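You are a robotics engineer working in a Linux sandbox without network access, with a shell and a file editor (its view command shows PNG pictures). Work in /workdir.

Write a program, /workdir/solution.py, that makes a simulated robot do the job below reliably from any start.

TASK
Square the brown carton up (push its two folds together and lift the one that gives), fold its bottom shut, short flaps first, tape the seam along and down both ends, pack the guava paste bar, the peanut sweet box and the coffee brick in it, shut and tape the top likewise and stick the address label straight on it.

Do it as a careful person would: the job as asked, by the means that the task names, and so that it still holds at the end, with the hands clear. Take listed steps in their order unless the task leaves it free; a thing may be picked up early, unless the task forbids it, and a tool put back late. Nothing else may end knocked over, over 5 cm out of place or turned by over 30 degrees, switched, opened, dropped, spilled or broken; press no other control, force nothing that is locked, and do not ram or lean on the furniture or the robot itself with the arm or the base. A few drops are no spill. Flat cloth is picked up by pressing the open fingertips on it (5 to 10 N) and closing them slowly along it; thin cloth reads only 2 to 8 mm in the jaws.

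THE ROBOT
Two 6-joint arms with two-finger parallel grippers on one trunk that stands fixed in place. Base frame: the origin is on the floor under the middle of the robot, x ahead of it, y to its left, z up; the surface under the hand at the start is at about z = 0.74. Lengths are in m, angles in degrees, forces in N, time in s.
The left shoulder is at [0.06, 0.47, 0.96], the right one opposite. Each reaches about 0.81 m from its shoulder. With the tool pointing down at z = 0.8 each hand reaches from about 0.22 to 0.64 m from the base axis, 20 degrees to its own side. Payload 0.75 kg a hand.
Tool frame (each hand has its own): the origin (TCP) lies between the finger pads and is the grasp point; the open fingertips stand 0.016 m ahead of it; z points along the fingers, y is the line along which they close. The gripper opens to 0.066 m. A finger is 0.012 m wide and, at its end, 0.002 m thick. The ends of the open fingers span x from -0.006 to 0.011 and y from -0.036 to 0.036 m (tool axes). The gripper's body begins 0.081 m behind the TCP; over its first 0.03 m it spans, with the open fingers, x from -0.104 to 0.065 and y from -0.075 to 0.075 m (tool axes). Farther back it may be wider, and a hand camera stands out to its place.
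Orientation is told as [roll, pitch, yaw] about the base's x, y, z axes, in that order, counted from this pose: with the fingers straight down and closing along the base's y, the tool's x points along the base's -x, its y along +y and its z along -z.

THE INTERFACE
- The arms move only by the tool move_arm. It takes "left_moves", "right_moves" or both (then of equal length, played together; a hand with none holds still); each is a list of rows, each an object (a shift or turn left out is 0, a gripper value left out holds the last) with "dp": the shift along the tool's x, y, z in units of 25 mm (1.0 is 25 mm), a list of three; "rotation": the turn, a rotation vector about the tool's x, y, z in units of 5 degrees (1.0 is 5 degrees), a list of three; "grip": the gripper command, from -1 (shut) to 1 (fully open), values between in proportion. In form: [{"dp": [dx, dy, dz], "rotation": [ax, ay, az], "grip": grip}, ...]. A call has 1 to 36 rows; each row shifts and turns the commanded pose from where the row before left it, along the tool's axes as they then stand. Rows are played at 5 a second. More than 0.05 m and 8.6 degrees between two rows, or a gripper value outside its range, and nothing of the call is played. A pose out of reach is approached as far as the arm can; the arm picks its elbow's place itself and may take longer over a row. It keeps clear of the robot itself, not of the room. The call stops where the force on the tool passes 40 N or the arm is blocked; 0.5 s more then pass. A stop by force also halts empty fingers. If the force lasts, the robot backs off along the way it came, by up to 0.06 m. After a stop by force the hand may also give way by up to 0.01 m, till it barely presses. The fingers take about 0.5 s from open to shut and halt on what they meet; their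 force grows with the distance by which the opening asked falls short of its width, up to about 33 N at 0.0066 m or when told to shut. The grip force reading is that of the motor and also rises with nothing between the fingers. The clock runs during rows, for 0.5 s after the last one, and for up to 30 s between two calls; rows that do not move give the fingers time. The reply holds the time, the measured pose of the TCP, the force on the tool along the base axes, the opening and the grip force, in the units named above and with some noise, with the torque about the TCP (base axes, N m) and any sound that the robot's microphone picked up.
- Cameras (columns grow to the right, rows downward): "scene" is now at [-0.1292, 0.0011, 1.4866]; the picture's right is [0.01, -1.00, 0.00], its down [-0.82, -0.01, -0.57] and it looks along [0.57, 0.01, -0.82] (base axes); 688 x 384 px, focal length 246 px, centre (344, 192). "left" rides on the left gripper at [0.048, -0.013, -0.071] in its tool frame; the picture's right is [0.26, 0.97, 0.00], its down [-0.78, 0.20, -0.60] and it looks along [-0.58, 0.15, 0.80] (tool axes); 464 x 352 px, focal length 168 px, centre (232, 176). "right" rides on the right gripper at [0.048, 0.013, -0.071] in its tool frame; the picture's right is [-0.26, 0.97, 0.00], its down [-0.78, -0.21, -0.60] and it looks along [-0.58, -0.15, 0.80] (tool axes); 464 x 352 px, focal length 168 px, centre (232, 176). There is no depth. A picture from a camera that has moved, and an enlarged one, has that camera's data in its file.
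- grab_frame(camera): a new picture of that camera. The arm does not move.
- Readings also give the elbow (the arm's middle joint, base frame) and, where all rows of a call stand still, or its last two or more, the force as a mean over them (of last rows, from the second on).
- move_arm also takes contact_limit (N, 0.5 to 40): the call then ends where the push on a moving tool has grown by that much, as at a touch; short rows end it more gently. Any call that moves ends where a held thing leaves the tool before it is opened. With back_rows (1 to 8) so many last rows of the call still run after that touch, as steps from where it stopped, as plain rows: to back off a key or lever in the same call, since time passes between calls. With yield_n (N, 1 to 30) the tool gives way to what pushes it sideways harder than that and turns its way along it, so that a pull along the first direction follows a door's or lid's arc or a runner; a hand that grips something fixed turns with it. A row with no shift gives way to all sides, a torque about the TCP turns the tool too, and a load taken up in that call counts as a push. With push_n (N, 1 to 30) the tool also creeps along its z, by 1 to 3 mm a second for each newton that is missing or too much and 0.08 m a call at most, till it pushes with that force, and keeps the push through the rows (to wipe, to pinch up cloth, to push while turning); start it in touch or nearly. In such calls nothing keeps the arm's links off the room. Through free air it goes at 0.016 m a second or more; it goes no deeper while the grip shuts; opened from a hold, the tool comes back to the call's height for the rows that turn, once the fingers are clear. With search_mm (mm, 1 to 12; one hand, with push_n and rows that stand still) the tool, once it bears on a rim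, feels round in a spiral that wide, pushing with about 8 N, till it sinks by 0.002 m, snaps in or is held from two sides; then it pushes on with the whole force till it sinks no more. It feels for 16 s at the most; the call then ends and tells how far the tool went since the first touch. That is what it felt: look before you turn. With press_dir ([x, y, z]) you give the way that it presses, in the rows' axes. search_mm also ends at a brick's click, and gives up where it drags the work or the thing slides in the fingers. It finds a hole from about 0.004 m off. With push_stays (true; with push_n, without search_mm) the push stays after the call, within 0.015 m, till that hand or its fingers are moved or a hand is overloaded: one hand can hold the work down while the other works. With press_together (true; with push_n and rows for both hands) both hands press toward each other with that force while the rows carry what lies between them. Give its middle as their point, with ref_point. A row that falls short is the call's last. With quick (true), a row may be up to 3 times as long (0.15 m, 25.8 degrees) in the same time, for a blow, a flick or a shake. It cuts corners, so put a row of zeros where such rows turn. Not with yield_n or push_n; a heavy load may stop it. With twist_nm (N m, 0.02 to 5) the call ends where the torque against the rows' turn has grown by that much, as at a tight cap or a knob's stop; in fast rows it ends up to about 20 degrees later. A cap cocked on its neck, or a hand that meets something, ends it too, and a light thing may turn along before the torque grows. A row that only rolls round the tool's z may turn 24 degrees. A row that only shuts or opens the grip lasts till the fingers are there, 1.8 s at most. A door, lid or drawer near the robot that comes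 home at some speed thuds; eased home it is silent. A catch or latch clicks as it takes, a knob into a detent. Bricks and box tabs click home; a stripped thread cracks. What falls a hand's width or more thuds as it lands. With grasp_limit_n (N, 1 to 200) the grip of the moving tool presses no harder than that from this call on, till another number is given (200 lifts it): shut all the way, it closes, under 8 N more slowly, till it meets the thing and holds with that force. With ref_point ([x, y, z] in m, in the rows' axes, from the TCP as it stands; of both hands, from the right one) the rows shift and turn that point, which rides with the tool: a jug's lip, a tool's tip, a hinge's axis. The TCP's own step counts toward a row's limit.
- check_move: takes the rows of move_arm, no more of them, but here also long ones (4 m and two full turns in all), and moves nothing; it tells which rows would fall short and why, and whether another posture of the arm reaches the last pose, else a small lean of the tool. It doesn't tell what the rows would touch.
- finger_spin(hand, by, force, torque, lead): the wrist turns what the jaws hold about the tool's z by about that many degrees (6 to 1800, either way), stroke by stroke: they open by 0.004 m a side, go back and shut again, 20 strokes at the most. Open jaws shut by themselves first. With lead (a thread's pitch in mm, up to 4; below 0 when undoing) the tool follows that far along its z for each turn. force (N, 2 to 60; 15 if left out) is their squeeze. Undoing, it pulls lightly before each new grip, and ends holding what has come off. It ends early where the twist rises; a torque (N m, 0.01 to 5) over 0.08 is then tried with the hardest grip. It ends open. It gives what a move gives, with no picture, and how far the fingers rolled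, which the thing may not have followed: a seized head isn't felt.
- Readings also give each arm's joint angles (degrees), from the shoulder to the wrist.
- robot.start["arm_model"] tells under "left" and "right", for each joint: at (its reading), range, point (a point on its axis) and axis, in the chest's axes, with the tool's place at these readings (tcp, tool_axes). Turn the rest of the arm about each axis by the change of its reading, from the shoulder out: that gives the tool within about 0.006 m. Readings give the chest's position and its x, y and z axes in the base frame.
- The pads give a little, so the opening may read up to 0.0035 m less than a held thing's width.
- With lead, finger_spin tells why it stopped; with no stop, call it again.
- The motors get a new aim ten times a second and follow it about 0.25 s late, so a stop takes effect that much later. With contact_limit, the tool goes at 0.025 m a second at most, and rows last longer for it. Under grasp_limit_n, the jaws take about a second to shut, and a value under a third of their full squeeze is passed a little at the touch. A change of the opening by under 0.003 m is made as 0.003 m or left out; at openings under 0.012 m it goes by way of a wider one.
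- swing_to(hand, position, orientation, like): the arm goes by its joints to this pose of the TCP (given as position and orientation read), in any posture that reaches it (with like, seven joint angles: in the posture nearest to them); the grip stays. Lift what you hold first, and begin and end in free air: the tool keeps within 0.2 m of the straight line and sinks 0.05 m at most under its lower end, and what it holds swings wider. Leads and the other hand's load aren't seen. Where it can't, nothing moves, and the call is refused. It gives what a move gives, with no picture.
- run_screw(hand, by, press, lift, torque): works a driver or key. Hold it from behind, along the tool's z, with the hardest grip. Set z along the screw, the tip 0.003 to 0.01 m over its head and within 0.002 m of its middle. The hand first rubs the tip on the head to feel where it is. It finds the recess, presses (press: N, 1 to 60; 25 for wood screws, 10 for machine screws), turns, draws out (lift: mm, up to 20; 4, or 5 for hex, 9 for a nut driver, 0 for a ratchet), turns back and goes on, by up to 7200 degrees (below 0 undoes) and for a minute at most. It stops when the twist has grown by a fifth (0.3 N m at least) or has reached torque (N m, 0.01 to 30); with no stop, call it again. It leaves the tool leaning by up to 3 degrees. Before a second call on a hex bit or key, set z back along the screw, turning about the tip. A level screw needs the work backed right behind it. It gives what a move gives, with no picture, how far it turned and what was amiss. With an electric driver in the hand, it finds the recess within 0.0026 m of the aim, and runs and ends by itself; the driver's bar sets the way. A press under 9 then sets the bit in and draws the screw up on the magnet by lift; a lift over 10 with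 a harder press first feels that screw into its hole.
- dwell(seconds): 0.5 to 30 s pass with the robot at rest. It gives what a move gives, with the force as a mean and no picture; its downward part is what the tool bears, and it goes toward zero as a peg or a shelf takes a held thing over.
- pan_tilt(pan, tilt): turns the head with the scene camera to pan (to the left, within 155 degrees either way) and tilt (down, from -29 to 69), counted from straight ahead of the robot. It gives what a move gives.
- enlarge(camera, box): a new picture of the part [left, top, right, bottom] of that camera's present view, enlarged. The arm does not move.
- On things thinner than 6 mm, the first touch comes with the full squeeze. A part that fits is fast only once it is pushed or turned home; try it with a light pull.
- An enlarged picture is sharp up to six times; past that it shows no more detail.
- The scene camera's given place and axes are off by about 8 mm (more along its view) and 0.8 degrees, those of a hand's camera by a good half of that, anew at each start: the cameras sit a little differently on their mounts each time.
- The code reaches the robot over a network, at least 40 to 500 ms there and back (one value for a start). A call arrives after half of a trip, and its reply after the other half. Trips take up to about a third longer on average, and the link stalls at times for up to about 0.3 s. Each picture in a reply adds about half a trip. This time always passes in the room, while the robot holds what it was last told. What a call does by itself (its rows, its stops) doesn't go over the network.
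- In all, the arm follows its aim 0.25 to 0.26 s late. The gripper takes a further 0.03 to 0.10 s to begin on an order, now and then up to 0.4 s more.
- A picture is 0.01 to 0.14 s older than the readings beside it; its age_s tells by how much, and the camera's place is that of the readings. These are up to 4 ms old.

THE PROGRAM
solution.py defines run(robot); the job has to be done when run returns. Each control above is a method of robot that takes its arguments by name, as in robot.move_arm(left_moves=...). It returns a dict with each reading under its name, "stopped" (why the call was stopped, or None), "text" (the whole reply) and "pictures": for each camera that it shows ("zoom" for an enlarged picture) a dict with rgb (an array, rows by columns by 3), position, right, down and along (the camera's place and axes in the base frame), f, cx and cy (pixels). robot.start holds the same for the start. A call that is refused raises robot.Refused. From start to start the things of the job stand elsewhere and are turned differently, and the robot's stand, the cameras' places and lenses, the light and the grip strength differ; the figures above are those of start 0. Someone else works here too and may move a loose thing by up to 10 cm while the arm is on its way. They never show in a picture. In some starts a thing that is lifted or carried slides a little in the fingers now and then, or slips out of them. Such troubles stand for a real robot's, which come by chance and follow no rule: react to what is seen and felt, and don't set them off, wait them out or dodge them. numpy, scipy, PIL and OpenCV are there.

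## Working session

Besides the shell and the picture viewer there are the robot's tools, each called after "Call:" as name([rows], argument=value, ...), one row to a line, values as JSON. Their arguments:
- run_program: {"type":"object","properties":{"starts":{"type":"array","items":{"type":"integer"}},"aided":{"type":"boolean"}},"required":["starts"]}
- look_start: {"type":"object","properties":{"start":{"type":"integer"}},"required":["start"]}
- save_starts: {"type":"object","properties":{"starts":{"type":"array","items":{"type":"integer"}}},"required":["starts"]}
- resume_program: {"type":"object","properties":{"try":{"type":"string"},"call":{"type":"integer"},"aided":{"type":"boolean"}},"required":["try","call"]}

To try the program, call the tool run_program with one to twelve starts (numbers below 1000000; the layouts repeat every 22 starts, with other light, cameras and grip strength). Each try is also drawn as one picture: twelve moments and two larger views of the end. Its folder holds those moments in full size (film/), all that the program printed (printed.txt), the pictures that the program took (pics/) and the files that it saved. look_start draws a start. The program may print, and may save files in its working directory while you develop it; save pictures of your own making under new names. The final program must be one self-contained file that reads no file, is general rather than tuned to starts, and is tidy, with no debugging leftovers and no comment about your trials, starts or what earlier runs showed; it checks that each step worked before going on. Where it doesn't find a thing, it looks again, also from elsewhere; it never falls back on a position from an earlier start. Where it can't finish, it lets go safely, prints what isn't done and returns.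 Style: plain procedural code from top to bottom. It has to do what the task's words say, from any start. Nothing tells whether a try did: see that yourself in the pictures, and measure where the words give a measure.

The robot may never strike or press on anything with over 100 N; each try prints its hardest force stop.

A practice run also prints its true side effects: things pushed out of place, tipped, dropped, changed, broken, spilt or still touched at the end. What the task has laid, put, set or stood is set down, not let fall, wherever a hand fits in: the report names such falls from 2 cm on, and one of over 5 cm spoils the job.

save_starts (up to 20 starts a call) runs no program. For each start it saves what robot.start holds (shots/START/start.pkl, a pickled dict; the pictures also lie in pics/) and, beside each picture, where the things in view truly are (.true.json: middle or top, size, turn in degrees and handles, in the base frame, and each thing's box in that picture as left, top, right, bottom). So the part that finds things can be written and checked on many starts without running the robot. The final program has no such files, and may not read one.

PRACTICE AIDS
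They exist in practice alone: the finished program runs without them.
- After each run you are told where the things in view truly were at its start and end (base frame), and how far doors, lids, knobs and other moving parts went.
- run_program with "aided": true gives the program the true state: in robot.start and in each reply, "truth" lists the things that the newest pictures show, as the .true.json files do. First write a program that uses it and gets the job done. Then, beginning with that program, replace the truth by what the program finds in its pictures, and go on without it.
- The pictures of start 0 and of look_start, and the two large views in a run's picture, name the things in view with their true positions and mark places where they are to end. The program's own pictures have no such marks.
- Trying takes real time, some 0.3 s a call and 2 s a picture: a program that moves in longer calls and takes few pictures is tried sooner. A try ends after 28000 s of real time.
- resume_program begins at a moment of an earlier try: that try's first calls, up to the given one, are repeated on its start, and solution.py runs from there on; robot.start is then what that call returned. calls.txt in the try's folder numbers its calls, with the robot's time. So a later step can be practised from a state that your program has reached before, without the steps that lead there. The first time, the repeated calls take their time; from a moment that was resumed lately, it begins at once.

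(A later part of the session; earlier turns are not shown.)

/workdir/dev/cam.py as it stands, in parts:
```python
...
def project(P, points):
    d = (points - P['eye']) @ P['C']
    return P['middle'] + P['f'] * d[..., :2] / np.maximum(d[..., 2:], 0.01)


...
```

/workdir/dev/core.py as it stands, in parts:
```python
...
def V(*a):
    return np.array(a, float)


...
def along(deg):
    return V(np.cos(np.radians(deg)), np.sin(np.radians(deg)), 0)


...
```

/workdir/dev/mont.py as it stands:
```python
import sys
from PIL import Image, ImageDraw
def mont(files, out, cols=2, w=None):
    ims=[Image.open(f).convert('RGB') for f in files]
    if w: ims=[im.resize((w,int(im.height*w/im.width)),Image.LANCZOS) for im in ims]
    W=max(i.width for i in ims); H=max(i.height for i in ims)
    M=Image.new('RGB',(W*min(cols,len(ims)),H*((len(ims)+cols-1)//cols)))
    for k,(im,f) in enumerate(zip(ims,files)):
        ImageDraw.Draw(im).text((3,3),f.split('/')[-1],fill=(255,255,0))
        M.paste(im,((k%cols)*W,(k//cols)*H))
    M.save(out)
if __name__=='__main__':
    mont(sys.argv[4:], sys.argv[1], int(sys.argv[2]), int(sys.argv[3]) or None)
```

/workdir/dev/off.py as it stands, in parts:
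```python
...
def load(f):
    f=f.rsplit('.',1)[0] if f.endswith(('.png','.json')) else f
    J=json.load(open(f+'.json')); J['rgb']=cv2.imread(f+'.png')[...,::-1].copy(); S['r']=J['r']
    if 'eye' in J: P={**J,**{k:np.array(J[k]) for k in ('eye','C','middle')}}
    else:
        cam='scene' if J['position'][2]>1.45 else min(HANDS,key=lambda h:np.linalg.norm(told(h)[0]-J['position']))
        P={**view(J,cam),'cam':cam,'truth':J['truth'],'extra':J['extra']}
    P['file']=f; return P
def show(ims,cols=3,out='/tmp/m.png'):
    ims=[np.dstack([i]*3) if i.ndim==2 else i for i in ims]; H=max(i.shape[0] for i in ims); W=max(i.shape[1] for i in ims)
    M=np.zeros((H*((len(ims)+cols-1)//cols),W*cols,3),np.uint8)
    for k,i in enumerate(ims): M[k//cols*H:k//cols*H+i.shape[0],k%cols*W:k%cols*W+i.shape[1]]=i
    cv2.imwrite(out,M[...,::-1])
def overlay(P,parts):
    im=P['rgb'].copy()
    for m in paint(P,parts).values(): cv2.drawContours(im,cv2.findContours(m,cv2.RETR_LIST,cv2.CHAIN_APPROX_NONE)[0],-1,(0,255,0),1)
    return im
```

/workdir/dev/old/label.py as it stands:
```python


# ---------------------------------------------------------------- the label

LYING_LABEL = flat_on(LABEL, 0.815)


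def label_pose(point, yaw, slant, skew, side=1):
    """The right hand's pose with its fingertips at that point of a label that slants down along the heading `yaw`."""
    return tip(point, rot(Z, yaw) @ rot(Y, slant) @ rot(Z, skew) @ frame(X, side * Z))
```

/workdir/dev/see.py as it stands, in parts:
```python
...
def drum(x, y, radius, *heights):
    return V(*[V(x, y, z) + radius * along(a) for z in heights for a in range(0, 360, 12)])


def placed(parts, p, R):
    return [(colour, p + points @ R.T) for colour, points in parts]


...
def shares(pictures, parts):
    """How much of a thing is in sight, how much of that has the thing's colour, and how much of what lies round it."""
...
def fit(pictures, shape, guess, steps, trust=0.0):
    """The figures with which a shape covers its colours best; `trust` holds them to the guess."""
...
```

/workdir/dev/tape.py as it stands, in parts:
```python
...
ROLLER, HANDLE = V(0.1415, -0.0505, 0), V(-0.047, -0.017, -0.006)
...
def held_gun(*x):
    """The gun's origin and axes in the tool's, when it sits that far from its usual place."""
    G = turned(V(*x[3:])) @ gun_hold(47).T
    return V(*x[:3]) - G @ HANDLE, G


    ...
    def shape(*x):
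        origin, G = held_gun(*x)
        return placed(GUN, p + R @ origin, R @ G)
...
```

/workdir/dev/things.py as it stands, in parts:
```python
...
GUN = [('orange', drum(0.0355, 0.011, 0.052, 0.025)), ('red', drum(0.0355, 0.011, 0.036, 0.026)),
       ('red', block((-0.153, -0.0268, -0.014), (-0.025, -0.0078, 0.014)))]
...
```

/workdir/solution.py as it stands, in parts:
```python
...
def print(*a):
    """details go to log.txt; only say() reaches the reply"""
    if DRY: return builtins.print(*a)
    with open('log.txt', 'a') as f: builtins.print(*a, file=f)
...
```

```bash
cd /workdir/dev; cat dbg.py off.py res.sh mk.sh lg.sh all.py
```

```text
import json
np.set_printoptions(precision=4, suppress=True, linewidth=200)
T = {}
HEARD=[]
def heard():
    h=','.join(HEARD); HEARD.clear(); return h and 'HEARD '+h
def note(r):
    S['calls'] = S.get('calls', -1) + 1
    if r.get('heard'): HEARD.append(r['heard'])
    for t in r.get('truth', []): T[t['name'].replace('brown carton ', '')] = dict(t, at=S['r']['clock'])
DRY=False
def expect(f):
    if not f(): raise SystemExit('expect')
def said(why):
    if 'reach' in why: print([(k,v) for k,v in S['r'].items() if 'reach' in k])
    print('  stop:', re.sub(r'stopped in |the force on the tool |; the commanded.*| by as much as was asked|\(the readings.*?\)', '', why))
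def check_reach(h, pose, q):
    if margin(h, pose, q) < -3 and S.get('warned') != S['r']['clock']: print('  !reach', h, pose[0], q.round()); S['warned'] = S['r']['clock']
def tell(*a): print('  ',*[np.round(x,3) if isinstance(x,(np.ndarray,tuple)) else x for x in a])
def snap(name, p=(0.42, 0.0, 0.85), span=0.8, cam='scene'):
    if DRY: return
    if cam not in S['whole']: picture(cam)
    P = picture(cam) if (span is None or cam!='scene' and span==0.8) else close_up(V(*p), span, cam)
    keep(name, P); return P
def preset(k):
    """calibration of start 4 or 5, for resumed experiments"""
    o,m=CAL[k]
    for h in HANDS: S['offset'][h]=V(*o[h]); adopt(h)
    for c in m: S['mount'][c]=V(*m[c])
    for c in m: picture(c)
CAL={4: ({'left': [0.9154, -0.2947, 0.1355, -1.8893, 1.3519, -1.3371], 'right': [-1.4699, -0.3031, -0.0953, 4.6031, 1.4582, 2.4503]}, {'left': [-0.0002, 0.0022, 0.0013, 0.2342, 0.349, -0.196], 'right': [0.0002, 0.0013, -0.0007, 0.2928, 0.0021, -0.0226], 'scene': [-0.0048, 0.0002, 0.019, 0.4811, -0.6196, -0.0441]}), 5: ({'left': [1.4463, -0.2844, 0.251, -2.6118, 0.3499, 1.3432], 'right': [-1.1647, 0.1252, -0.3412, 4.1278, -0.6461, -2.4669]}, {'left': [-0.0045, -0.0026, -0.007, 0.1322, -0.0987, 0.0588], 'right': [0.0012, -0.0038, -0.0025, 0.2167, -0.1618, -0.024], 'scene': [0.0064, -0.0045, -0.0021, 0.257, -0.6133, -0.7371]})}
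def plain(v):
    if isinstance(v, dict): return {k: plain(x) for k, x in v.items()}
    if isinstance(v, (list, tuple)): return [plain(x) for x in v]
    return v.tolist() if isinstance(v, (np.ndarray, np.generic)) else v
def keep(name, P, **extra):
    if DRY: return
    S['n'] = S.get('n', 0) + 1
    cv2.imwrite('s%02d_%s.png' % (S['n'], name), P['rgb'][..., ::-1])
    json.dump(plain({k: v for k, v in P.items() if k not in ('rgb','maps')} | {'truth': T, 'extra': extra, 'cal': [S['offset'],S['mount']], 'r': {k: v for k, v in S['r'].items() if k.startswith(('left', 'right', 'clock'))}}), open('s%02d_%s.json' % (S['n'], name), 'w'))
def sh(tag, *hs, a=False):
    t = ' '.join('|%s %s lag %s F%s' % (h[0], ' '.join('%.0f' % (1000*x) for x in now(h)[0]), ','.join('%.0f' % (1000*x) for x in lag(h)), ','.join('%.0f' % x for x in force(h))) + (' w%.1f' % (1000*width(h)) if 0.001 < width(h) < 0.064 else '') for h in hs)
    print('%s %.0fs %s %s %s' % (tag, S['r']['clock'], t, angles() if a else '', heard()))
def angles():
    if not T: return ''
    return ' '.join('%s=%.0f' % (''.join(w[0] for w in k.split()), t['now']) for k, t in sorted(T.items(), key=lambda kv: kv[0].split()[::-1]) if 'now' in t and t['at'] == S['r']['clock'] and abs(t['now']) > 2.5 and abs(t['now']-90) > 1.1 and k not in ('back wall','right wall')) + ''.join(' %s%s %s' % (k[:2], [round(1000*x) for x in T[k].get('top', T[k].get('centre'))], T[k].get('yaw','')) for k in ([k for k in ('inside','brown carton','back wall') if k in T and T[k]['at'] == S['r']['clock']][:1]))

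import builtins, traceback
def print(*a):
    """details go to log.txt; only say() reaches the reply"""
    if DRY: return builtins.print(*a)
    with open('log.txt', 'a') as f: builtins.print(*a, file=f)
def say(*a):
    print(*a)
    if not DRY: builtins.print(*a)
def seen(P, shape, guess, x, camera, visible, coloured, spilt):
    parts = shape(*x); name = parts[-1][0] + str(len(parts)); im = P['rgb'].copy()
    print('   seen %s %s %s moved %s vis %.2f col %.2f spilt %.2f' % (name, camera, np.round(x * (1000, 1000, 1, 1)[:len(x)]).astype(int), np.round((x - guess) * (1000, 1000, 1, 1)[:len(x)]).astype(int), visible, coloured, spilt))
    if coloured < 0.9 or visible < 0.5:
        for m in paint(P, parts).values(): cv2.drawContours(im, cv2.findContours(m, cv2.RETR_LIST, cv2.CHAIN_APPROX_NONE)[0], -1, (0, 255, 0), 1)
        keep('poor_' + name, {**P, 'rgb': im})
def where(e):
    return ' '.join('%s:%d' % (f.name, f.lineno) for f in traceback.extract_tb(e.__traceback__) if f.name not in ('attempt', 'play', 'move', 'go', 'require', 'run', 'main', 'do_steps'))
def failed(step, trouble):
    say('TROUBLE #%d %.0fs %s | %s' % (S['calls'], S['r']['clock'], str(trouble)[:150], where(trouble))); sh('at', *HANDS); snap('trouble')
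    S['troubles'] = S.get('troubles', 0) + 1
    if S['troubles'] >= GIVE_UP and 'moved while' not in str(trouble): raise SystemExit('trouble')
GIVE_UP = 1
def calibrated(sightings):
    print('sightings', len(sightings), 'CAL', plain([{k: v.round(4) for k, v in S[n].items()} for n in ('offset', 'mount')]))
def rolled(w, m, yaw, rim):
    if DRY: return
    B = np.stack([along(yaw + 90), along(yaw), Z], 1); p, R = now('right'); f = lambda v: ','.join('%.0f' % x for x in v)
    print('   roll %.0f,%.0f,%.0f at %s F %s w%.1f %s' % (1000 * w[0], 1000 * w[1], w[2], f(1000 * (p + R @ S['gun'][0] - m - (rim + 0.002) * Z) @ B), f(force('right') @ B), 1000 * width('right'), heard()))
def do_steps(first, last=99):
    for k, (what, step, *args) in list(enumerate(STEPS))[first:last + 1]:
        print('STEP %d #%d %.0fs %s %s' % (k, S['calls'], S['r']['clock'], what, S.get('carton', ''))); S['step'] = k
        attempt(step, *args)
    say('ALL DONE %.0fs' % S['r']['clock'])
def recall(run):
    """calibration from an earlier run's log, for resumed experiments"""
    CAL['x'] = eval(run); preset('x')
def run(robot):
    begin(robot)
    try: main(robot)
    except BaseException as e:
        say('ABORT step', S.get('step'), repr(e), '' if isinstance(e, SystemExit) else where(e))
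def gun_truth():
    for cam in ('scene','right','left'):
        take(S['robot'].grab_frame(camera=cam)); t=T.get('red tape gun')
        if t and t['at']==S['r']['clock']: break
    else: print('  gun unseen')
    c=V(*t['centre'])
    if t['tilt']<2: return c, rot(Z,t['yaw'])
    G0=now('right')[1]@S['gun'][1]
    def res(v):
        G=Rot.from_rotvec(v).as_matrix()@G0
        return np.r_[(G@V(-0.0954,-0.0173,0)-(V(*t['handles'][0])-c))/0.001,(np.degrees(np.arccos(G[2,2]))-t['tilt'])/0.5,wrap(heading(G[:,0])-t['yaw'])*np.hypot(*G[:2,0])/0.5]
    return c, Rot.from_rotvec(least_squares(res,np.zeros(3)).x).as_matrix()@G0
def box_now():
    t=T['brown carton']; ts=[T[k] for k in ('left wall','right wall','back wall') if k in T]
    if T['left wall']['at']==T.get('right wall',{'at':0})['at']>t['at']:
        a=[T[k] for k in ('left wall','right wall')]; m=(V(*a[0]['centre'])+V(*a[1]['centre']))/2; return V(m[0],m[1],TABLE), wrap(heading(V(*a[0]['centre'])-m)-90-45,180)+45
    o=max(ts,key=lambda v:v['at']); yaw=wrap(t['yaw']+90-45,180)+45; c=V(*t['centre']); n=along(yaw)*np.sign((V(*o['centre'])-c)@along(yaw))
    return V(*(c+0.0867*n)[:2],TABLE), yaw
def gs(w,m,yaw,rim):
    """true roller in the box's axes; twist of the gun in the grip about its own handle, pivot and roller axes"""
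    h=heard(); c,G=gun_truth(); mt,yt=box_now(); B=np.stack([along(yaw+90),along(yaw),Z],1); p,R=now('right'); f=lambda v:','.join('%.0f'%x for x in v)
    r=(c+G@ROLLER-mt-(rim+0.002)*Z)@np.stack([along(yt+90),along(yt),Z],1)
    print('   roll %.0f,%.0f,%.0f fk %s true %s psi%.0f axis %s twist %s F %s w%.1f box %s %s'%(1000*w[0],1000*w[1],w[2],f(1000*(p+R@S['gun'][0]-m-(rim+0.002)*Z)@B),f(1000*r),np.degrees(np.arctan2(-G[:,0]@B[:,0],-G[2,0])),f(np.degrees(V(G[:,2]@along(yt+90),G[2,2]))),f(rotvec(S['gun'][1].T@R.T@G)),f(force('right')@B),1000*width('right'),f([*(1000*(mt-m)@B)[:2],yt-yaw]),h))
def views(tag,m,yaw,rim):
    if DRY: return
    c,G=gun_truth(); box=box_now(); p,R=now('right'); ex=dict(gun=[c,G],box=box,seen=[m,yaw],hand=[p,R],held=S['gun'],rim=rim)
    keep(tag+'_scene',close_up(m+(rim+0.04)*Z-0.06*along(yaw+90),0.5),**ex)
    for h in HANDS: keep(tag+'_'+h,picture(h),**ex)
# offline helpers
import json,glob,sys,time,pickle,os
for f in ('core','cam','see','cal','things'): exec(open(f'/workdir/dev/{f}.py').read())
np.set_printoptions(precision=2,suppress=True,linewidth=200)
def reset(): S.update(offset={h: np.zeros(6) for h in HANDS}, mount={c: np.zeros(6) for c in HANDS + ('scene',)})
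reset()
def load(f):
    f=f.rsplit('.',1)[0] if f.endswith(('.png','.json')) else f
    J=json.load(open(f+'.json')); J['rgb']=cv2.imread(f+'.png')[...,::-1].copy(); S['r']=J['r']
    if 'eye' in J: P={**J,**{k:np.array(J[k]) for k in ('eye','C','middle')}}
    else:
        cam='scene' if J['position'][2]>1.45 else min(HANDS,key=lambda h:np.linalg.norm(told(h)[0]-J['position']))
        P={**view(J,cam),'cam':cam,'truth':J['truth'],'extra':J['extra']}
    P['file']=f; return P
def show(ims,cols=3,out='/tmp/m.png'):
    ims=[np.dstack([i]*3) if i.ndim==2 else i for i in ims]; H=max(i.shape[0] for i in ims); W=max(i.shape[1] for i in ims)
    M=np.zeros((H*((len(ims)+cols-1)//cols),W*cols,3),np.uint8)
    for k,i in enumerate(ims): M[k//cols*H:k//cols*H+i.shape[0],k%cols*W:k%cols*W+i.shape[1]]=i
    cv2.imwrite(out,M[...,::-1])
def overlay(P,parts):
    im=P['rgb'].copy()
    for m in paint(P,parts).values(): cv2.drawContours(im,cv2.findContours(m,cv2.RETR_LIST,cv2.CHAIN_APPROX_NONE)[0],-1,(0,255,0),1)
    return im
#!/bin/bash
# res.sh 'python body' run:start:step ... : build a solution that resumes at the beginning of those steps
cd /workdir/dev; body="$1"; shift
python3 - "$body" "$@" > e_res.py <<'P'
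import sys,re
print('RES=[')
for a in sys.argv[2:]:
    run,start,step=a.split(':'); log=open(f'../runs/{run}_start{start}/log.txt').read()
    cal=re.findall(r'CAL (.*)',log)[-1]; m=re.findall(r'STEP %s #(\d+) (\d+)s[^\[\n]*(\[.*\])?'%step,log)[0]
    print('(%s,%s,%r,%s),'%(m[1],step,cal,[float(v) for v in m[2].strip('[]').split()])); print(f'{run}_start{start} call {m[0]} ({m[1]} s)',file=sys.stderr)
print(''']
def main(robot):
    t,step,cal,c=min(RES,key=lambda r:abs(r[0]-S['r']['clock'])); recall(cal); print('sightings CAL',cal); S['calls']=int(CALL) if 'CALL' in globals() else 0
    if c: S['carton']=V(*c)''')
print('    '+sys.argv[1].replace('\n','\n    '))
P
./mk.sh $EXTRA e_res.py
#!/bin/bash
# mk.sh eN.py : all parts + dev hooks + experiment -> ../solution.py
cd /workdir/dev; cat core.py cam.py see.py cal.py things.py sq.py turn.py flap.py tape.py pack.py label.py job.py dbg.py "$@" > ../solution.py; python3 -m py_compile ../solution.py
#!/bin/bash
# lg.sh run start first [last]: log of these steps, without the routine sightings
awk -v a="$3" -v b="${4:-99}" '/^STEP/{k=$2} k>=a&&k<=b' /workdir/runs/$1_start$2/log.txt | grep -v '^sightings' | grep -vE 'seen.*moved \[ *-?[0-3] +-?[0-3] +-?[0-2]( +-?[0-2])?\] vis (0.[6-9]|1).*col (0.9|1)' | sed 's/  */ /g' | cut -c1-${W:-170}
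def main(robot):
    do_steps(0)
```

```bash
cd /workdir/dev; cat sq.py pack.py label.py
```

```text
# ---------------------------------------------------------------- squaring

MIDDLE = V(0.42, 0.0, TABLE)


def both(value):
    return dict.fromkeys(HANDS, value)


def outline(parts):
    """Points along the edges of a thing, as seen from above."""
    hulls = [cv2.convexHull(points[:, :2].astype('f'))[:, 0] for _, points in parts]
    return np.concatenate([np.linspace(hull, np.roll(hull, 1, 0), 1 + 48 // len(hull)).reshape(-1, 2) for hull in hulls])


def room(x, others):
    """How far other things are from the flat carton, and how far from the fingers that will square it."""
    points = (others - x[:2]) @ rot(Z, x[2])[:2, :2]
    def gap(low, high):
        d = np.maximum(low - points, points - high)
        return (np.linalg.norm(np.maximum(d, 0), axis=1) + np.minimum(d.max(1), 0)).min()
    return gap(V(-0.135, -0.293), V(0.135, 0.123)), min(gap(V(-0.022, 0), V(0.022, 0.17)), gap(V(-0.055, -0.325), V(0.075, 0)))


def best_place(x, others):
    """The nearest place to which the flat carton can be slid so that the fingers have room and the arms reach well."""
    def merit(goal):
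        brushes = min(room(x + (goal - x) * t, others)[0] for t in (0.5, 1)) - min(room(x, others)[0], 0.005)
        return (min(room(goal, others)[1], 0.008) + 2 * min(brushes, 0) - 0.001 * max(abs(goal[2]) - 10, 0)
                - 0.03 * np.linalg.norm((goal - x) * (1, 1, 0.003)) - 0.003 * np.any(goal != x))
    return max([x] + [V(a, x[1] + b, yaw) for a in np.arange(0.375, max(x[0], 0.39), 0.015)
                      for b in np.arange(-0.06, 0.061, 0.01) for yaw in (-10, -5, 0, 5, 10)], key=merit)


def slide_flat(start, goal):
    """Slide the flat carton with the fingertips on it."""
    def hands(x, z):
        return {h: poke(V(*x[:2], TABLE + z) + v * along(x[2] + 90), -SIDE[h] * 50, 20) for h, v in zip(HANDS, (0.08, -0.23))}
    for h in HANDS:
        swing(h, hands(start, 0.15)[h])
    move(**hands(start, 0.05), grips=both(-1))
    stays(tube, start, 0.9)
    move(**hands(start, 0.028), speed=0.05)
    learn(*HANDS)
    move(**hands(start, 0.01), speed=0.04, push=both(-7 * Z), hold=2); sh('onflat',*HANDS,a=True)
    drag = {h: 2 * unit(hands(goal, 0)[h][0] - hands(start, 0)[h][0]) - 7 * Z for h in HANDS}
    move(**hands(start + 0.15 * (goal - start), 0.01), speed=0.03, push=drag)
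    move(**hands(goal, 0.01), speed=0.04, hold=2); sh('slid',*HANDS,a=True)
    move(**hands(goal, 0.03), speed=0.05, push=both(0 * Z))
    move(**hands(goal, 0.15))


def stop_pose(c, yaw, tilt, out=0.0, up=0.0):
    """The left hand's shut fingers against the left fold of the lying carton."""
    u = along(yaw)
    return tip(c + (0.124 + out) * along(yaw + 90) + (0.002 + up) * Z, frame(rot(u, -tilt) @ -Z, u))


def hook_pose(c, yaw, angle, out=0.0, up=0.0):
    """The right hand's open jaws at the right fold, when that is raised by the angle."""
    u, v = along(yaw), along(yaw + 90)
    roll, tilt, lean, under = (np.interp(angle, (0, 14, 55, 90), k) for k in (
        (-75, -75, 0, 0), (20, 20, 28, 28), (-5, -5, 10, 15), (0.012, 0.012, 0.028, 0.031)))
    R = rot(Z, yaw + roll) @ rot(X, tilt) @ DOWN @ rot(Y, -lean)
    fold = c - 0.12 * v + 0.0035 * Z + 0.17 * rot(u, -angle) @ -v
    inward = np.interp(angle, (14, 55, 65, 90, 125), (-0.005, 0.014, 0.01, -0.0035, -0.024))
    return tip(fold + (0.0035 - under + up) * Z + (inward - out) * v + 0.034 * R[:, 1], R)


def find_flat():
    """Find the flat carton, and slide it to where there is room to square it."""
    others = outline(flat_on(GUN, 0)(*find_gun()) + [part for name in GOODS for part in ware(name)(*find_ware(name))])
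    for slides in range(3):
        x = find('carton', tube, range(-40, 41, 10), 0, 0.9)
        goal = best_place(x, others); tell('room', x, room(x, others), goal, room(goal, others))
        if slides == 2 or np.linalg.norm((goal - x) * (1, 1, 0.002)) < 0.008:
            return x
        slide_flat(x, goal)


def open_up(x):
    """Push the folds together and lift the right one, till the walls stand upright in the middle of the table."""
    def squeeze(f, left, right):
        return {'left': -f * along(yaw + 90) - left * Z, 'right': f * along(yaw + 90) - right * Z}
    def span():
        (p, R), (q, Q) = now('left'), now('right')
        return np.linalg.norm(p + TIP * R[:, 2] - q - Q @ V(0, -0.034, TIP))
    start = c, yaw = V(*x[:2], TABLE), x[2]
    swing('left', stop_pose(c, yaw, 10, 0.012, 0.15))
    swing('right', hook_pose(c, yaw, 2, 0.01, 0.15))
    move(stop_pose(c, yaw, 10, 0.012, 0.07), hook_pose(c, yaw, 2, 0.01, 0.07), grips={'left': -1, 'right': 1})
    stays(tube, x, 0.9)
    move(stop_pose(c, yaw, 10, 0.012, 0.022), hook_pose(c, yaw, 2, 0.01, 0.022), speed=0.05)
    learn(*HANDS)
    move(stop_pose(c, yaw, 15, 0.012, 0.004), hook_pose(c, yaw, 2, 0.01, 0.004), speed=0.04, push_n=4, hold=5); sh('table',*HANDS); snap('table',c-0.08*Y)
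    move(stop_pose(c, yaw, 27, 0, 0.004), hook_pose(c, yaw, 2, 0, 0.004), speed=0.02, push_n=4, push=squeeze(4, 0, 0), hold=2)
    move(stop_pose(c, yaw, 27, 0, 0.004), hook_pose(c, yaw, 2, 0, 0.004), push=squeeze(18, 2, 0), hold=4); sh('squeezed',*HANDS,a=True)
    flat = span()
    for angle, f, t in ((7, 18, 0), (14, 18, 0), (24, 14, 0), (36, 11, 0.1), (50, 10, 0.3), (62, 9, 0.7), (72, 8, 1)):
        c, yaw = start[0] + t * (MIDDLE - start[0]), start[1] * (1 - t)
        up = np.interp(angle, (36, 62), (0, 0.03))
        move(stop_pose(c, yaw, 27 + 25 * t, 0.002 * t - up / np.tan(np.radians(angle)), 0.004 + up), hook_pose(c, yaw, angle, 0, 0.004),
             speed=0.07, push=squeeze(f, 2 - 2 * t, 0)); tell(angle, round(1000*flat), round(1000*(flat-span())), T.get('left wall',{}).get('now'))
        if angle == 36 and not 0.008 < flat - span() < 0.04:
            move([stop_pose(c, yaw, 27, 0, 0.004)], [hook_pose(c, yaw, a, 0, 0.004) for a in (24, 14, 4)], speed=0.07, push=squeeze(4, 0, 0))
            move(stop_pose(c, yaw, 15, 0.012, 0.01), hook_pose(c, yaw, 2, 0.01, 0.01), speed=0.04, push=both(0 * Z))
            raise Trouble('the carton does not open')
    for f in (5, 7, 9, 11):
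        move(stop_pose(c, yaw, 55, 0.002, 0.034), hook_pose(c, yaw, 90), speed=0.06, push=squeeze(f, 0, 2)); sh('upright%d'%f,*HANDS,a=True)
        if (lag('right') - lag('left')) @ Y < 0:
            break
    go('right', S['goal']['right'], push_n=13, press_dir=list(S['goal']['right'][1].T @ -Z), hold=7); sh('press',*HANDS,a=True)
    go('left', [stop_pose(c, yaw, 55, 0.02, 0.04), stop_pose(c, yaw, 50, 0.04, 0.09), stop_pose(c, yaw, 40, 0.15, 0.15)], push=0 * Z)


def overbend():
    """With the right hand on the carton's upper corner, lean the walls so far over that they spring back to square."""
    def leaning(angle, tilt=8):
        R = rot(X, tilt) @ DOWN @ rot(Y, -20)
        return tip(finger + 0.17 * (rot(X, -angle) @ -Y - Z) - 0.034 * R[:, 1], R)
    p, R = now('right')
    finger = p + R @ V(0, 0.034, TIP)
    settle('right', -13 * Z)
    go('right', [leaning(95, 18), leaning(104)], push_n=12, speed=0.04)
    settle('right', -11 * Z)
    go('right', [leaning(a) for a in (111, 118, 125, 132)], speed=0.05, push=-3 * Z, hold=30); sh('over','right',a=True)
    go('right', [leaning(a) for a in (115, 105, 95)], speed=0.05, push=0 * Z)
    shift('right', V(0, -0.02, 0.06))
    shift('right', V(0, -0.15, 0.03))


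def square():
    open_up(find_flat())
    overbend()
    x = find('carton', tube, [(yaw, angle) for yaw in (-15, 0, 15) for angle in (2, 30, 60, 90)], 0, 0.8); sh('square',a=True)
    require(75 < x[3] < 105, 'the carton does not stay square')
    return x


# ---------------------------------------------------------------- packing

def ware_pose(p, azimuth, lean=0.0):
    """The left hand round a ware whose underside has its middle at p."""
    turn = rot(along(azimuth), lean)
    return p + turn @ (0.035 * Z - 0.002 * along(azimuth)), turn @ aim(azimuth, 20)


def grasp_for(x):
    """From which end a ware is better taken, and how many degrees the arm then has to spare."""
    def spare(azimuth, z):
        pose = ware_pose(V(*x[:2], TABLE + z), azimuth)
        q = joints('left', pose)
        return min(margin('left', pose), q[2] - 35, abs(q[4]) - 8)
    return max((min(spare(a, 0), spare(a, 0.1)), a) for a in (x[2], x[2] + 180))


def draw_near(name, x):
    """Press on a ware that lies too far off, and drag it toward the shoulder."""
    def fingers(d, z):
        return poke(top - d * along(out) + z * Z, out, np.interp(way - d, (0, 0.2), (12, 40)))
    top = V(*x[:2], TABLE + GOODS[name][1][2])
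    out, way = heading(top - SHOULDER['left']), max(np.linalg.norm((top - SHOULDER['left'])[:2]) - 0.52, 0.03)
    down = {'push_n': 5, 'press_dir': list(fingers(0, 0)[1].T @ -Z)}
    swing('left', fingers(0.03, 0.08))
    go('left', fingers(0, 0.025), grip=0)
    stays(ware(name), x, 0.4, 'left')
    learn('left')
    go('left', fingers(0, 0.004), speed=0.03, hold=5, **down); sh('on','left')
    go('left', fingers(way, 0.004), speed=0.05, **down); sh('drawn','left')
    go('left', fingers(way, 0.1))
    learn('left')
    park('left')


def holds_ware():
    return 0.045 < width('left') < 0.062


def pick(name):
    def over(z):
        return ware_pose(V(*x[:2], TABLE + z), azimuth + wrap(x[2] - azimuth, 180))
    x = find_ware(name)
    if grasp_for(x)[0] < 5:
        draw_near(name, x)
        x = find_ware(name)
    azimuth = grasp_for(x)[1]; tell('grasp', grasp_for(x))
    swing('left', over(0.13))
    go('left', over(0.065), grip=1)
    go('left', over(0.048), speed=0.05, hold=1)
    learn('left')
    x = stays(ware(name), x, 0.6, 'left')
    go('left', over(0.036), speed=0.03, hold=1)
    arrive('left', within=0.002); sh('over','left')
    go('left', over(0), speed=0.05)
    grip('left', -1, grasp_limit_n=14); sh('shut','left')
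    if not holds_ware():
        grip('left', 1)
        raise Trouble('the %s is not between the fingers' % name)
    bear('left', GOODS[name][2])
    go('left', over(0.08), speed=0.1)
    shift('left', 0.3 * (V(0.4, 0.35, TABLE) - V(*x[:2], TABLE)) + 0.14 * Z)


def place(name, side):
    """Lay the held ware across the carton's floor: at its left end (1), its right end (-1) or in the middle (0)."""
    def at(n, e, z, lean):
        return ware_pose(m + n * along(yaw) + e * along(yaw + 90) + (0.0075 + z) * Z, yaw, lean)
    m, yaw = find_carton(UPRIGHT, 0, 0, 0)
    swing('left', at(0, 0.2, 0.23, -10))
    go('left', at(0, 0.03, 0.215, -10))
    m, yaw = find_carton(UPRIGHT, 0, 0, 0)
    require(holds_ware(), 'the %s has slipped out' % name)
    go('left', at(0, 0.03, 0.195, -10), speed=0.05)
    learn('left'); snap('entry',span=None,cam='left')
    go('left', [at(0, 0.02, 0.165, -8), at(0.02, 0.015, 0.125, -5), at(0.02, 0.01, 0.08, 0), at(0.006, 0.02 * side, 0.055, 10 * side)], speed=0.08)
    go('left', [at(0.006, 0.06 * side, 0.03, 22 * side), at(0.01, 0.089 * side, 0.012 * abs(side), 25 * side)], speed=0.05, hold=1); sh('down','left')
    bear('left')
    grip('left', 1)
    go('left', [at(0.012, 0.075 * side, 0.04, 22 * side), at(0.016, 0.02 * side, 0.07, 10 * side), at(0.02, 0.01, 0.12, -5), at(0.02, 0.03, 0.19, -10)], speed=0.1); snap('out',span=None,cam='left')
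    go('left', at(0, 0.2, 0.23, -10))


def pack(name, side):
    if not holds_ware():
        pick(name)
    place(name, side)
    park('left')


# ---------------------------------------------------------------- the label

PEELING, LAYING = V(0, 0, 0, -90, 0, 90), V(0, 0, 0, 50, 0, 90)


def label_pose(c, yaw, skew, e, z, slant):
    """The right hand's fingertips, e from the near end of a label at c and z over it, when the label slants down from them."""
    point = c + (e - 0.057) * along(yaw) - 0.012 * along(yaw + 90) + z * Z
    return tip(point, rot(Z, yaw) @ rot(Y, slant) @ rot(Z, skew) @ frame(X, Z))


def label_place():
    """The middle and turn that the label is to have: on the carton's right flap, along the seam."""
    m, yaw = find_carton(UPRIGHT, 90, 90, 90)
    return m - 0.04 * along(yaw) + (UPRIGHT + 0.002) * Z, yaw - 90


def peel_label():
    """Pinch the label's free end and peel it off its feeder. Returns the angle between fingers and label."""
    def spare(skew):
        poses = [label_pose(c, x[2], skew, *w) for w in ((-0.03, 0.04, 18), (0.013, 0.006, 18), (0.033, 0.1, 28), (0.033, 0.17, 25))]
        return min(min(margin('right', pose, PEELING), abs(joints('right', pose, PEELING)[4]) - 10) for pose in poses) - 0.2 * abs(skew - 50)
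    def at(*w):
        return label_pose(c, x[2], skew, *w)
    x = find('label', flat_on(LABEL, FEEDER), range(-60, 61, 15), -1, 0.5)
    c = V(*x[:2], FEEDER)
    skew = max(range(25, 71, 5), key=spare); tell('skew', skew, spare(skew))
    swing('right', back(at(0, 0.03, 18), 0.06), PEELING)
    go('right', back(at(0.013, 0.006, 18), 0.05), grip=0.1, speed=0.05)
    arrive('right')
    stays(flat_on(LABEL, FEEDER), x, 0.5)
    go('right', at(0.013, 0.006, 18), speed=0.04, hold=1)
    grip('right', -1, grasp_limit_n=200); sh('shut','right'); snap('pinch',c,0.35)
    go('right', [at(*w) for w in ((0.015, 0.02, 22), (0.022, 0.04, 27), (0.033, 0.065, 28), (0.033, 0.1, 28))], speed=0.04)
    go('right', at(0.033, 0.17, 25), speed=0.08); snap('peeled',c+0.1*Z,0.4)
    require(confirm(flat_on(LABEL, FEEDER), x, 0.5) is None, 'the label is still on its feeder')
    return skew


def lay_label():
    """Set the label's far end on the carton, lower the rest after it, and let go."""
    def at(*w):
        return label_pose(c, yaw, skew, *w)
    carry(TAPING, UPRIGHT, 90, 90, 90)
    withdraw()
    skew = peel_label()
    c, yaw = label_place()
    glide({'right': joints('right', at(0.03, 0.13, 25), LAYING)})
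    c, yaw = label_place()
    go('right', at(0.03, 0.09, 25), speed=0.05)
    arrive('right'); snap('over',c+0.05*Z,0.4)
    for a, slant in ((48, 30), (42, 30), (36, 28), (28, 26), (20, 24), (12, 22), (6, 22)):
        go('right', at(0.114 - 0.1 * np.cos(np.radians(a)), 0.1 * np.sin(np.radians(a)), slant), speed=0.03, hold=1)
    grip('right', -0.4)
    go('right', back(S['goal']['right'], 0.06), speed=0.02)
    shift('right', 0.13 * Z)
    park('right')


def press_label():
    """Dab the label down from end to end."""
    def fingers(e, z):
        return poke(V(*x[:2], level + z) + e * along(x[2]), x[2], 0)
    c, yaw = label_place()
    level = c[2]
    x = confirm(flat_on(LABEL, level), V(*c[:2], yaw), 0.5)
    require(x is not None, 'the label is not on the carton'); tell('label', (x - V(*c[:2], yaw)) * (1000, 1000, 1))
    swing('right', fingers(0.048, 0.1))
    go('right', fingers(0.048, 0.02), grip=0.3)
    arrive('right')
    for e in np.linspace(0.048, -0.048, 8):
        go('right', fingers(e, 0.014), speed=0.05)
        go('right', fingers(e, 0), speed=0.04, push=-7 * Z, hold=2); e>0.04 and sh('dab','right')
        go('right', fingers(e, 0.016), push=0 * Z)
    withdraw()
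    c, yaw = label_place()
    x = confirm(flat_on(LABEL, level), V(*c[:2], yaw), 0.5); snap('label',c,0.4)
    require(x is not None and abs(x[2] - yaw) < 10, 'the label does not lie straight')
```

```bash
cd /workdir/dev; cat ../runs/105_start5/log.txt | cut -c1-220; ls ../runs/105_start5; cat e_res.py | cut -c1-300
```

```text
sightings CAL [{'left': [1.4098, -0.21, 0.1478, -2.6025, 0.4161, 1.322], 'right': [-1.1193, 0.0966, -0.3308, 4.1259, -0.6269, -2.3032]}, {'left': [-0.0043, -0.0026, -0.0074, 0.0956, -0.0984, 0.0178], 'right': [0.0013, -0
STEP 6 #0 289s taping the bottom [ 0.4062 -0.043  62.5094]
   seen brown5 scene [407 -47  62] moved [ 1 -4  0] vis 0.96 col 0.98 spilt 0.06
   seen red3 scene [ 501 -307   -5] moved [-1  7  5] vis 1.00 col 0.97 spilt 0.12
   seen red3 scene [ 501 -307   -5] moved [0 0 0] vis 1.00 col 0.97 spilt 0.12
   seen red3 right [ 498 -305   -6] moved [-3  2 -1] vis 1.00 col 0.98 spilt 0.00
shut 296s |r 450 -317 763 lag -1,0,0 F1,1,6 w21.8  
   seen brown5 scene [408 -47  62] moved [0 0 0] vis 0.96 col 0.98 spilt 0.06
   gun [ 2.037 -1.418 -2.325  1.144  6.735  1.409] [0.911 0.91  0.162]
   seen brown5 scene [408 -47  62] moved [0 0 0] vis 0.96 col 0.98 spilt 0.06
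held 315s |l 334 -13 946 lag 0,0,0 F-0,-3,22 w42.9 ftf=-6 br[359, -119, 876] -30.0 
   seen brown5 scene [406 -48  62] moved [-2 -2  0] vis 0.72 col 0.96 spilt 0.05
   roll -126,-53,3 fk -125,-2,-46 true -139,-11,-49 psi5 axis -2,1 twist -1,-2,2 F -10,7,-6 w22.1 box 5,2,-2 HEARD rip
   roll -124,-8,3 fk -114,1,-2 true -138,-8,-7 psi7 axis -1,1 twist -0,-2,6 F -7,2,-10 w22.8 box 5,2,-2 HEARD rip
   roll -115,20,0 fk -115,-2,31 true -122,-12,27 psi1 axis -3,1 twist -1,-1,0 F 6,-7,-7 w21.8 box 5,2,-2 HEARD rip
   roll -115,12,0 fk -130,-12,-1 true -139,-24,-6 psi4 axis -3,2 twist -0,-2,1 F -5,5,-0 w21.8 box 5,6,-2 
   roll -80,12,0 fk -116,-20,-28 true -138,-32,-34 psi9 axis -2,3 twist -0,-1,5 F -13,11,-1 w22.8 box 5,6,-2 
   roll -45,12,0 fk -104,-23,-41 true -138,-33,-45 psi15 axis -4,3 twist -2,-2,8 F -16,10,-0 w23.8 box 4,5,-3 HEARD snap
   roll -10,12,0 fk -59,-18,-54 true -141,-34,-58 psi14 axis -7,4 twist -4,-3,9 F -11,10,-0 w24.1 box 49,9,-4 
   roll 30,12,0 fk -11,-16,-80 true -136,-68,-88 psi10 axis -2,3 twist -4,-1,4 F -10,11,-4 w22.8 box 113,33,3 
   roll 70,12,0 fk -0,-13,-89 true -139,-70,-97 psi15 axis 1,1 twist -5,-1,8 F -16,10,1 w23.4 box 115,36,4 
   roll 104,12,0 fk -0,-8,-90 true -144,-70,-96 psi18 axis 2,1 twist -6,-2,9 F -20,6,5 w24.1 box 115,36,4 
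  stop: row 1 (right hand): the arm was blocked
TROUBLE #58 352s a move was cut short (stopped in row 1 (right hand): the arm was blocked) | tape:1173 run_tape:1134 roll:1102
at 352s |l 456 6 943 lag 0,0,-0 F-3,3,-0 w45.9 |r 411 -60 1031 lag 0,0,0 F2,1,1 w23.1  
ABORT step 6 SystemExit('trouble') 
calls.txt
film
film.png
log.txt
pics
printed.txt
s01_far_scene.json
s01_far_scene.png
s02_far_left.json
s02_far_left.png
s03_far_right.json
s03_far_right.png
s04_top_scene.json
s04_top_scene.png
s05_top_left.json
s05_top_left.png
s06_top_right.json
s06_top_right.png
s07_trouble.json
s07_trouble.png
solution.py
RES=[
(289,6,"[{'left': [1.4098, -0.21, 0.1478, -2.6025, 0.4161, 1.322], 'right': [-1.1193, 0.0966, -0.3308, 4.1259, -0.6269, -2.3032]}, {'left': [-0.0043, -0.0026, -0.0074, 0.0956, -0.0984, 0.0178], 'right': [0.0013, -0.0025, -0.0024, 0.3379, -0.0997, -0.1445], 'scene': [0.0033, -0.0023, -0.0017, 0.3788,
(290,6,"[{'left': [-0.433, -0.001, -0.3256, 1.1824, -0.1272, 0.0774], 'right': [-0.3687, -0.0608, -0.2429, 1.0986, 0.2276, 1.5271]}, {'left': [0.0006, 0.0004, 0.0005, -0.2056, 0.009, -0.0021], 'right': [0.0033, 0.0031, -0.0068, 0.0436, -0.1125, -0.0771], 'scene': [-0.0052, -0.0016, 0.0107, 0.3584, -
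]
def main(robot):
    t,step,cal,c=min(RES,key=lambda r:abs(r[0]-S['r']['clock'])); recall(cal); print('sightings CAL',cal); S['calls']=int(CALL) if 'CALL' in globals() else 0
    if c: S['carton']=V(*c)
    globals()["rolled"]=gs
    do_steps(step,step)
```

```bash
cd /workdir/dev; python3 mont.py /tmp/m.png 3 640 ../runs/105_start5/s0[1-6]*.png
```

```text
(no output)
```

View /tmp/m.png

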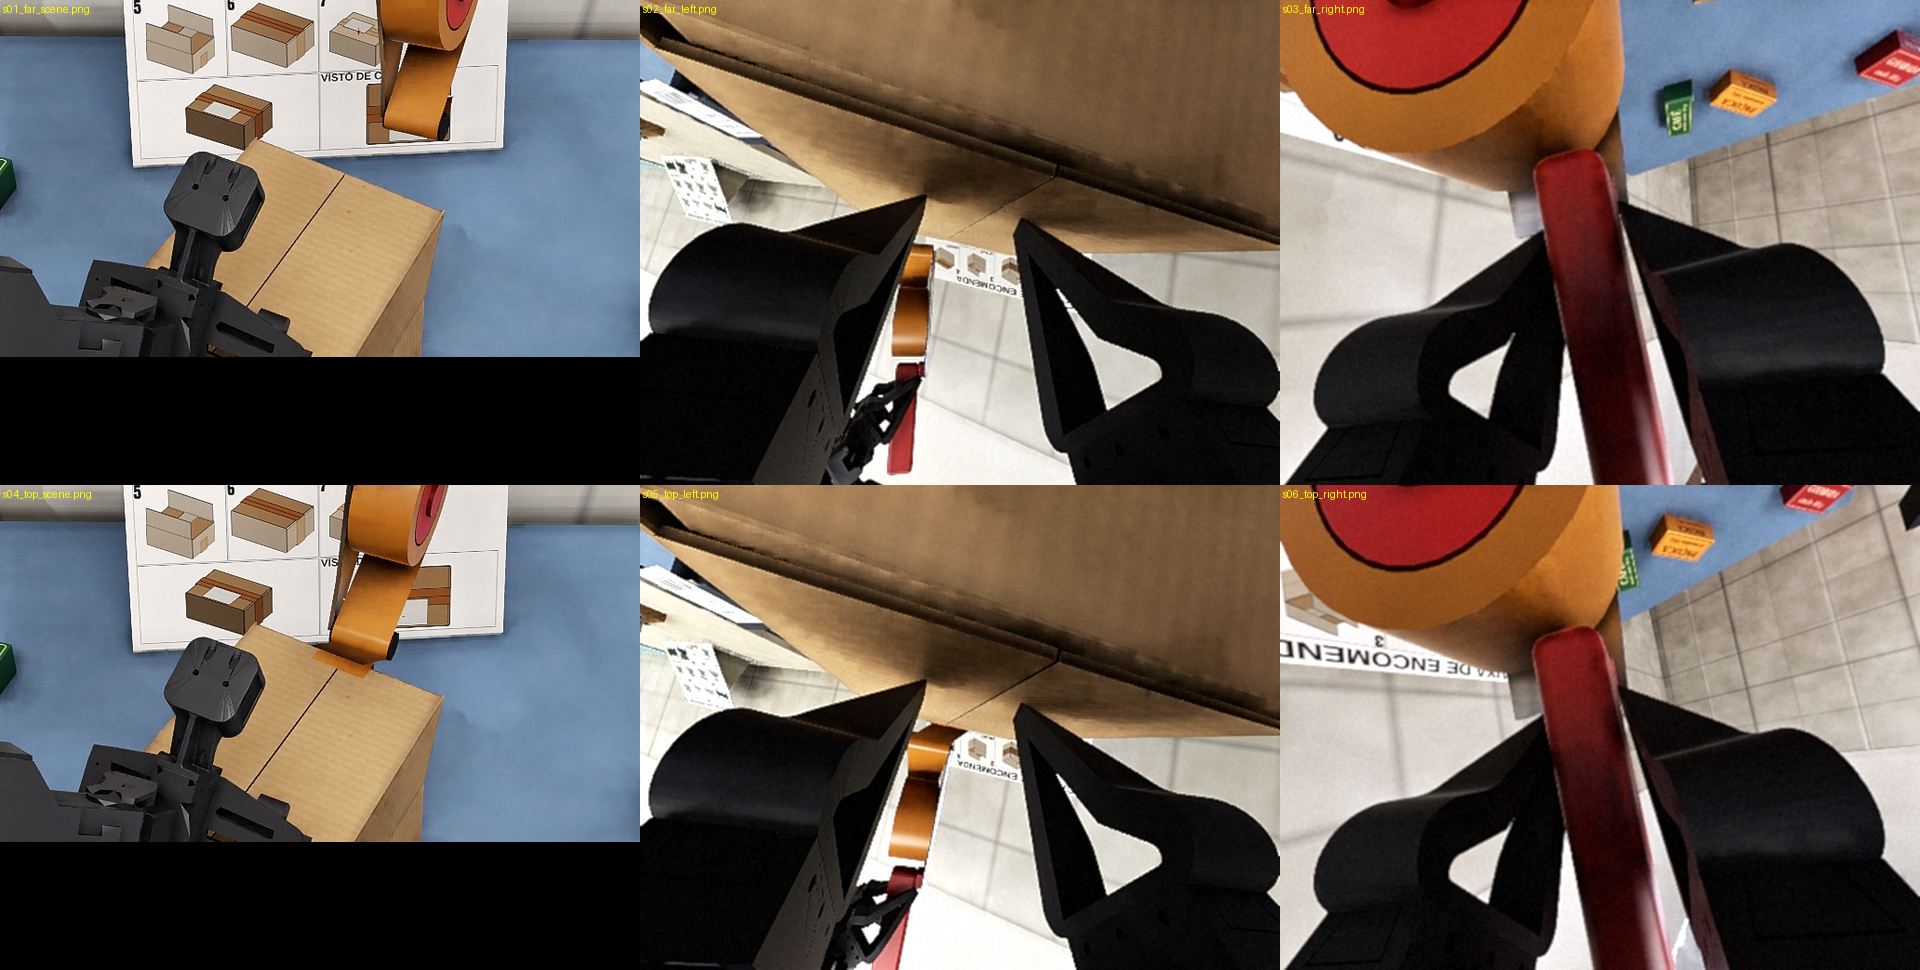

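```bash
cd /workdir/dev; cat > k30.py <<'E'
exec(open('off.py').read())
exec(open('tape.py').read())
ims=[]
for f in sorted(glob.glob('../runs/105_start5/s0[1-6]*.png')):
    P=load(f); c,G=map(np.array,P['extra']['gun'])
    k=3 if 'left' in f else 2 if 'scene' in f else 1
    im=cv2.resize(P['rgb'],None,fx=k,fy=k,interpolation=cv2.INTER_CUBIC)
    def line(pts,col):
        u=(project(P,c+pts@G.T)+.5)*k-.5
        cv2.polylines(im,[(u*16).astype(np.int32)],True,col,1,cv2.LINE_AA,4)
    for z in (-0.024,0.024):
        line(drum(0.0355,0.011,0.052,z),(0,255,0)); line(drum(0.1415,-0.0505,0.012,z),(0,255,255))
    u=(project(P,c+G@V(0.08,-0.02,0)))*k
    if 'right' in f: continue
    x0,y0=int(np.clip(u[0]-250,0,im.shape[1]-500)),int(np.clip(u[1]-250,0,im.shape[0]-500))
    ims.append(im[y0:y0+500,x0:x0+500]); print(f,P['rgb'].shape)
show(ims,4)
E
python3 k30.py
```

```text
../runs/105_start5/s01_far_scene.png (384, 688, 3)
../runs/105_start5/s02_far_left.png (352, 464, 3)
../runs/105_start5/s04_top_scene.png (384, 688, 3)
../runs/105_start5/s05_top_left.png (352, 464, 3)
```

View /tmp/m.png

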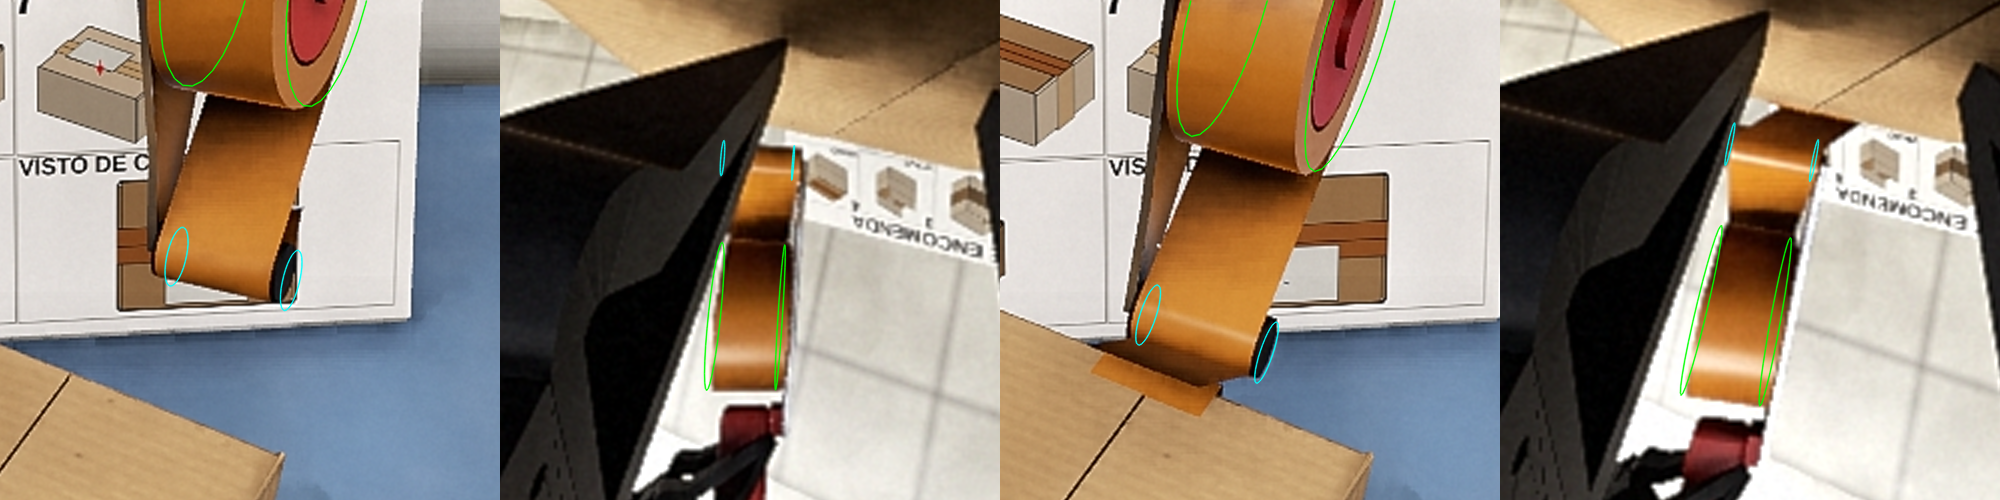

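```bash
cd /workdir/dev; cat > k31.py <<'E'
exec(open('off.py').read())
exec(open('tape.py').read())
SIDES=(-0.026,0.022)
HELD=[('orange', np.r_[drum(0.1415, -0.0505, 0.0125, *SIDES), drum(0.081,0.035,0,*SIDES)]),('orange', drum(0.0355, 0.011, 0.052, *SIDES))]+GUN[1:]
ims=[]
for tag in ('far','top'):
    Ps={cam:load(glob.glob(f'../runs/105_start5/s0*_{tag}_{cam}.png')[0]) for cam in ('scene','left','right')}
    ex=Ps['scene']['extra']; c,G=map(np.array,ex['gun']); p,R=map(np.array,ex['hand']); m,yaw=ex['seen']; m=V(*m); mt,yt=ex['box']; mt=V(*mt)
    B=np.stack([along(yaw+90),along(yaw),Z],1); Bt=np.stack([along(yt+90),along(yt),Z],1)
    print(tag,'true',1000*(c+G@(ROLLER+V(0,0,-.002))-mt-0.189*Z)@Bt,'used',1000*(p+R@V(*ex['held'][0])-m-0.189*Z)@B)
    for parts,cams in ((GUN,('scene','right')),(HELD,('scene','right')),(HELD,('scene',)),(HELD,('scene','right','left')),(HELD,('scene','left'))):
        def shape(*x):
            origin, G = held_gun(*x)
            return placed(parts, p + R @ origin, R @ G)
        pics=[Ps[k] for k in cams]
        x = fit(pics, shape, np.zeros(6), V(0.005, 0.002, 0.005, 2, 4, 2), trust=100)
        o,Gh=held_gun(*x)
        print(len(parts),cams,x*([1000]*3+[1]*3),1000*(p+R@(o+Gh@(ROLLER+V(0,0,-.002)))-m-0.189*Z)@B,np.round(shares(pics,shape(*x)),2))
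        if len(cams)==3: ims+=[overlay(P,shape(*x)) for P in pics]
show(ims,3)
E
python3 k31.py
```

```text
far true [-190.38  -30.41   18.33] used [-183.94  -20.92   19.44]
3 ('scene', 'right') [ 1.77 -1.92 -1.51  1.14  7.28  1.28] [-184.85  -20.03   19.15] [1.   0.94 0.18]
4 ('scene', 'right') [ 2.36 -2.77  3.45 -0.18 10.54  0.05] [-186.05  -28.72   17.33] [0.99 0.9  0.06]
4 ('scene',) [ 5.21 -0.32 -2.73  0.72  7.91 -0.97] [-188.01  -26.64   17.96] [0.99 0.85 0.06]
4 ('scene', 'right', 'left') [ 2.29 -2.42  2.17 -0.38 10.39  0.16] [-184.82  -29.06   18.14] [0.99 0.88 0.04]
4 ('scene', 'left') [ 5.36 -0.68 -2.26  0.64  8.37 -1.05] [-188.41  -27.97   17.84] [0.96 0.82 0.04]
top true [-121.99  -10.47   26.65] used [-114.88   -2.29   31.16]
3 ('scene', 'right') [ 3.39 -1.16 -1.54 -0.12  7.23  0.96] [-112.98   -2.93   29.96] [0.99 0.92 0.17]
4 ('scene', 'right') [ 3.69 -1.93  3.04 -1.23 10.77  0.34] [-113.15  -11.98   27.62] [0.99 0.88 0.08]
4 ('scene',) [ 8.11  0.55  0.33 -2.1   8.59  0.55] [-108.19  -10.19   25.91] [0.99 0.83 0.1 ]
4 ('scene', 'right', 'left') [ 3.67 -1.94  3.49 -1.41 11.    0.17] [-113.21  -12.53   27.43] [0.99 0.86 0.07]
4 ('scene', 'left') [ 8.76  0.62  0.68 -1.55  8.39  0.22] [-110.13   -9.51   24.78] [0.96 0.79 0.07]
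```

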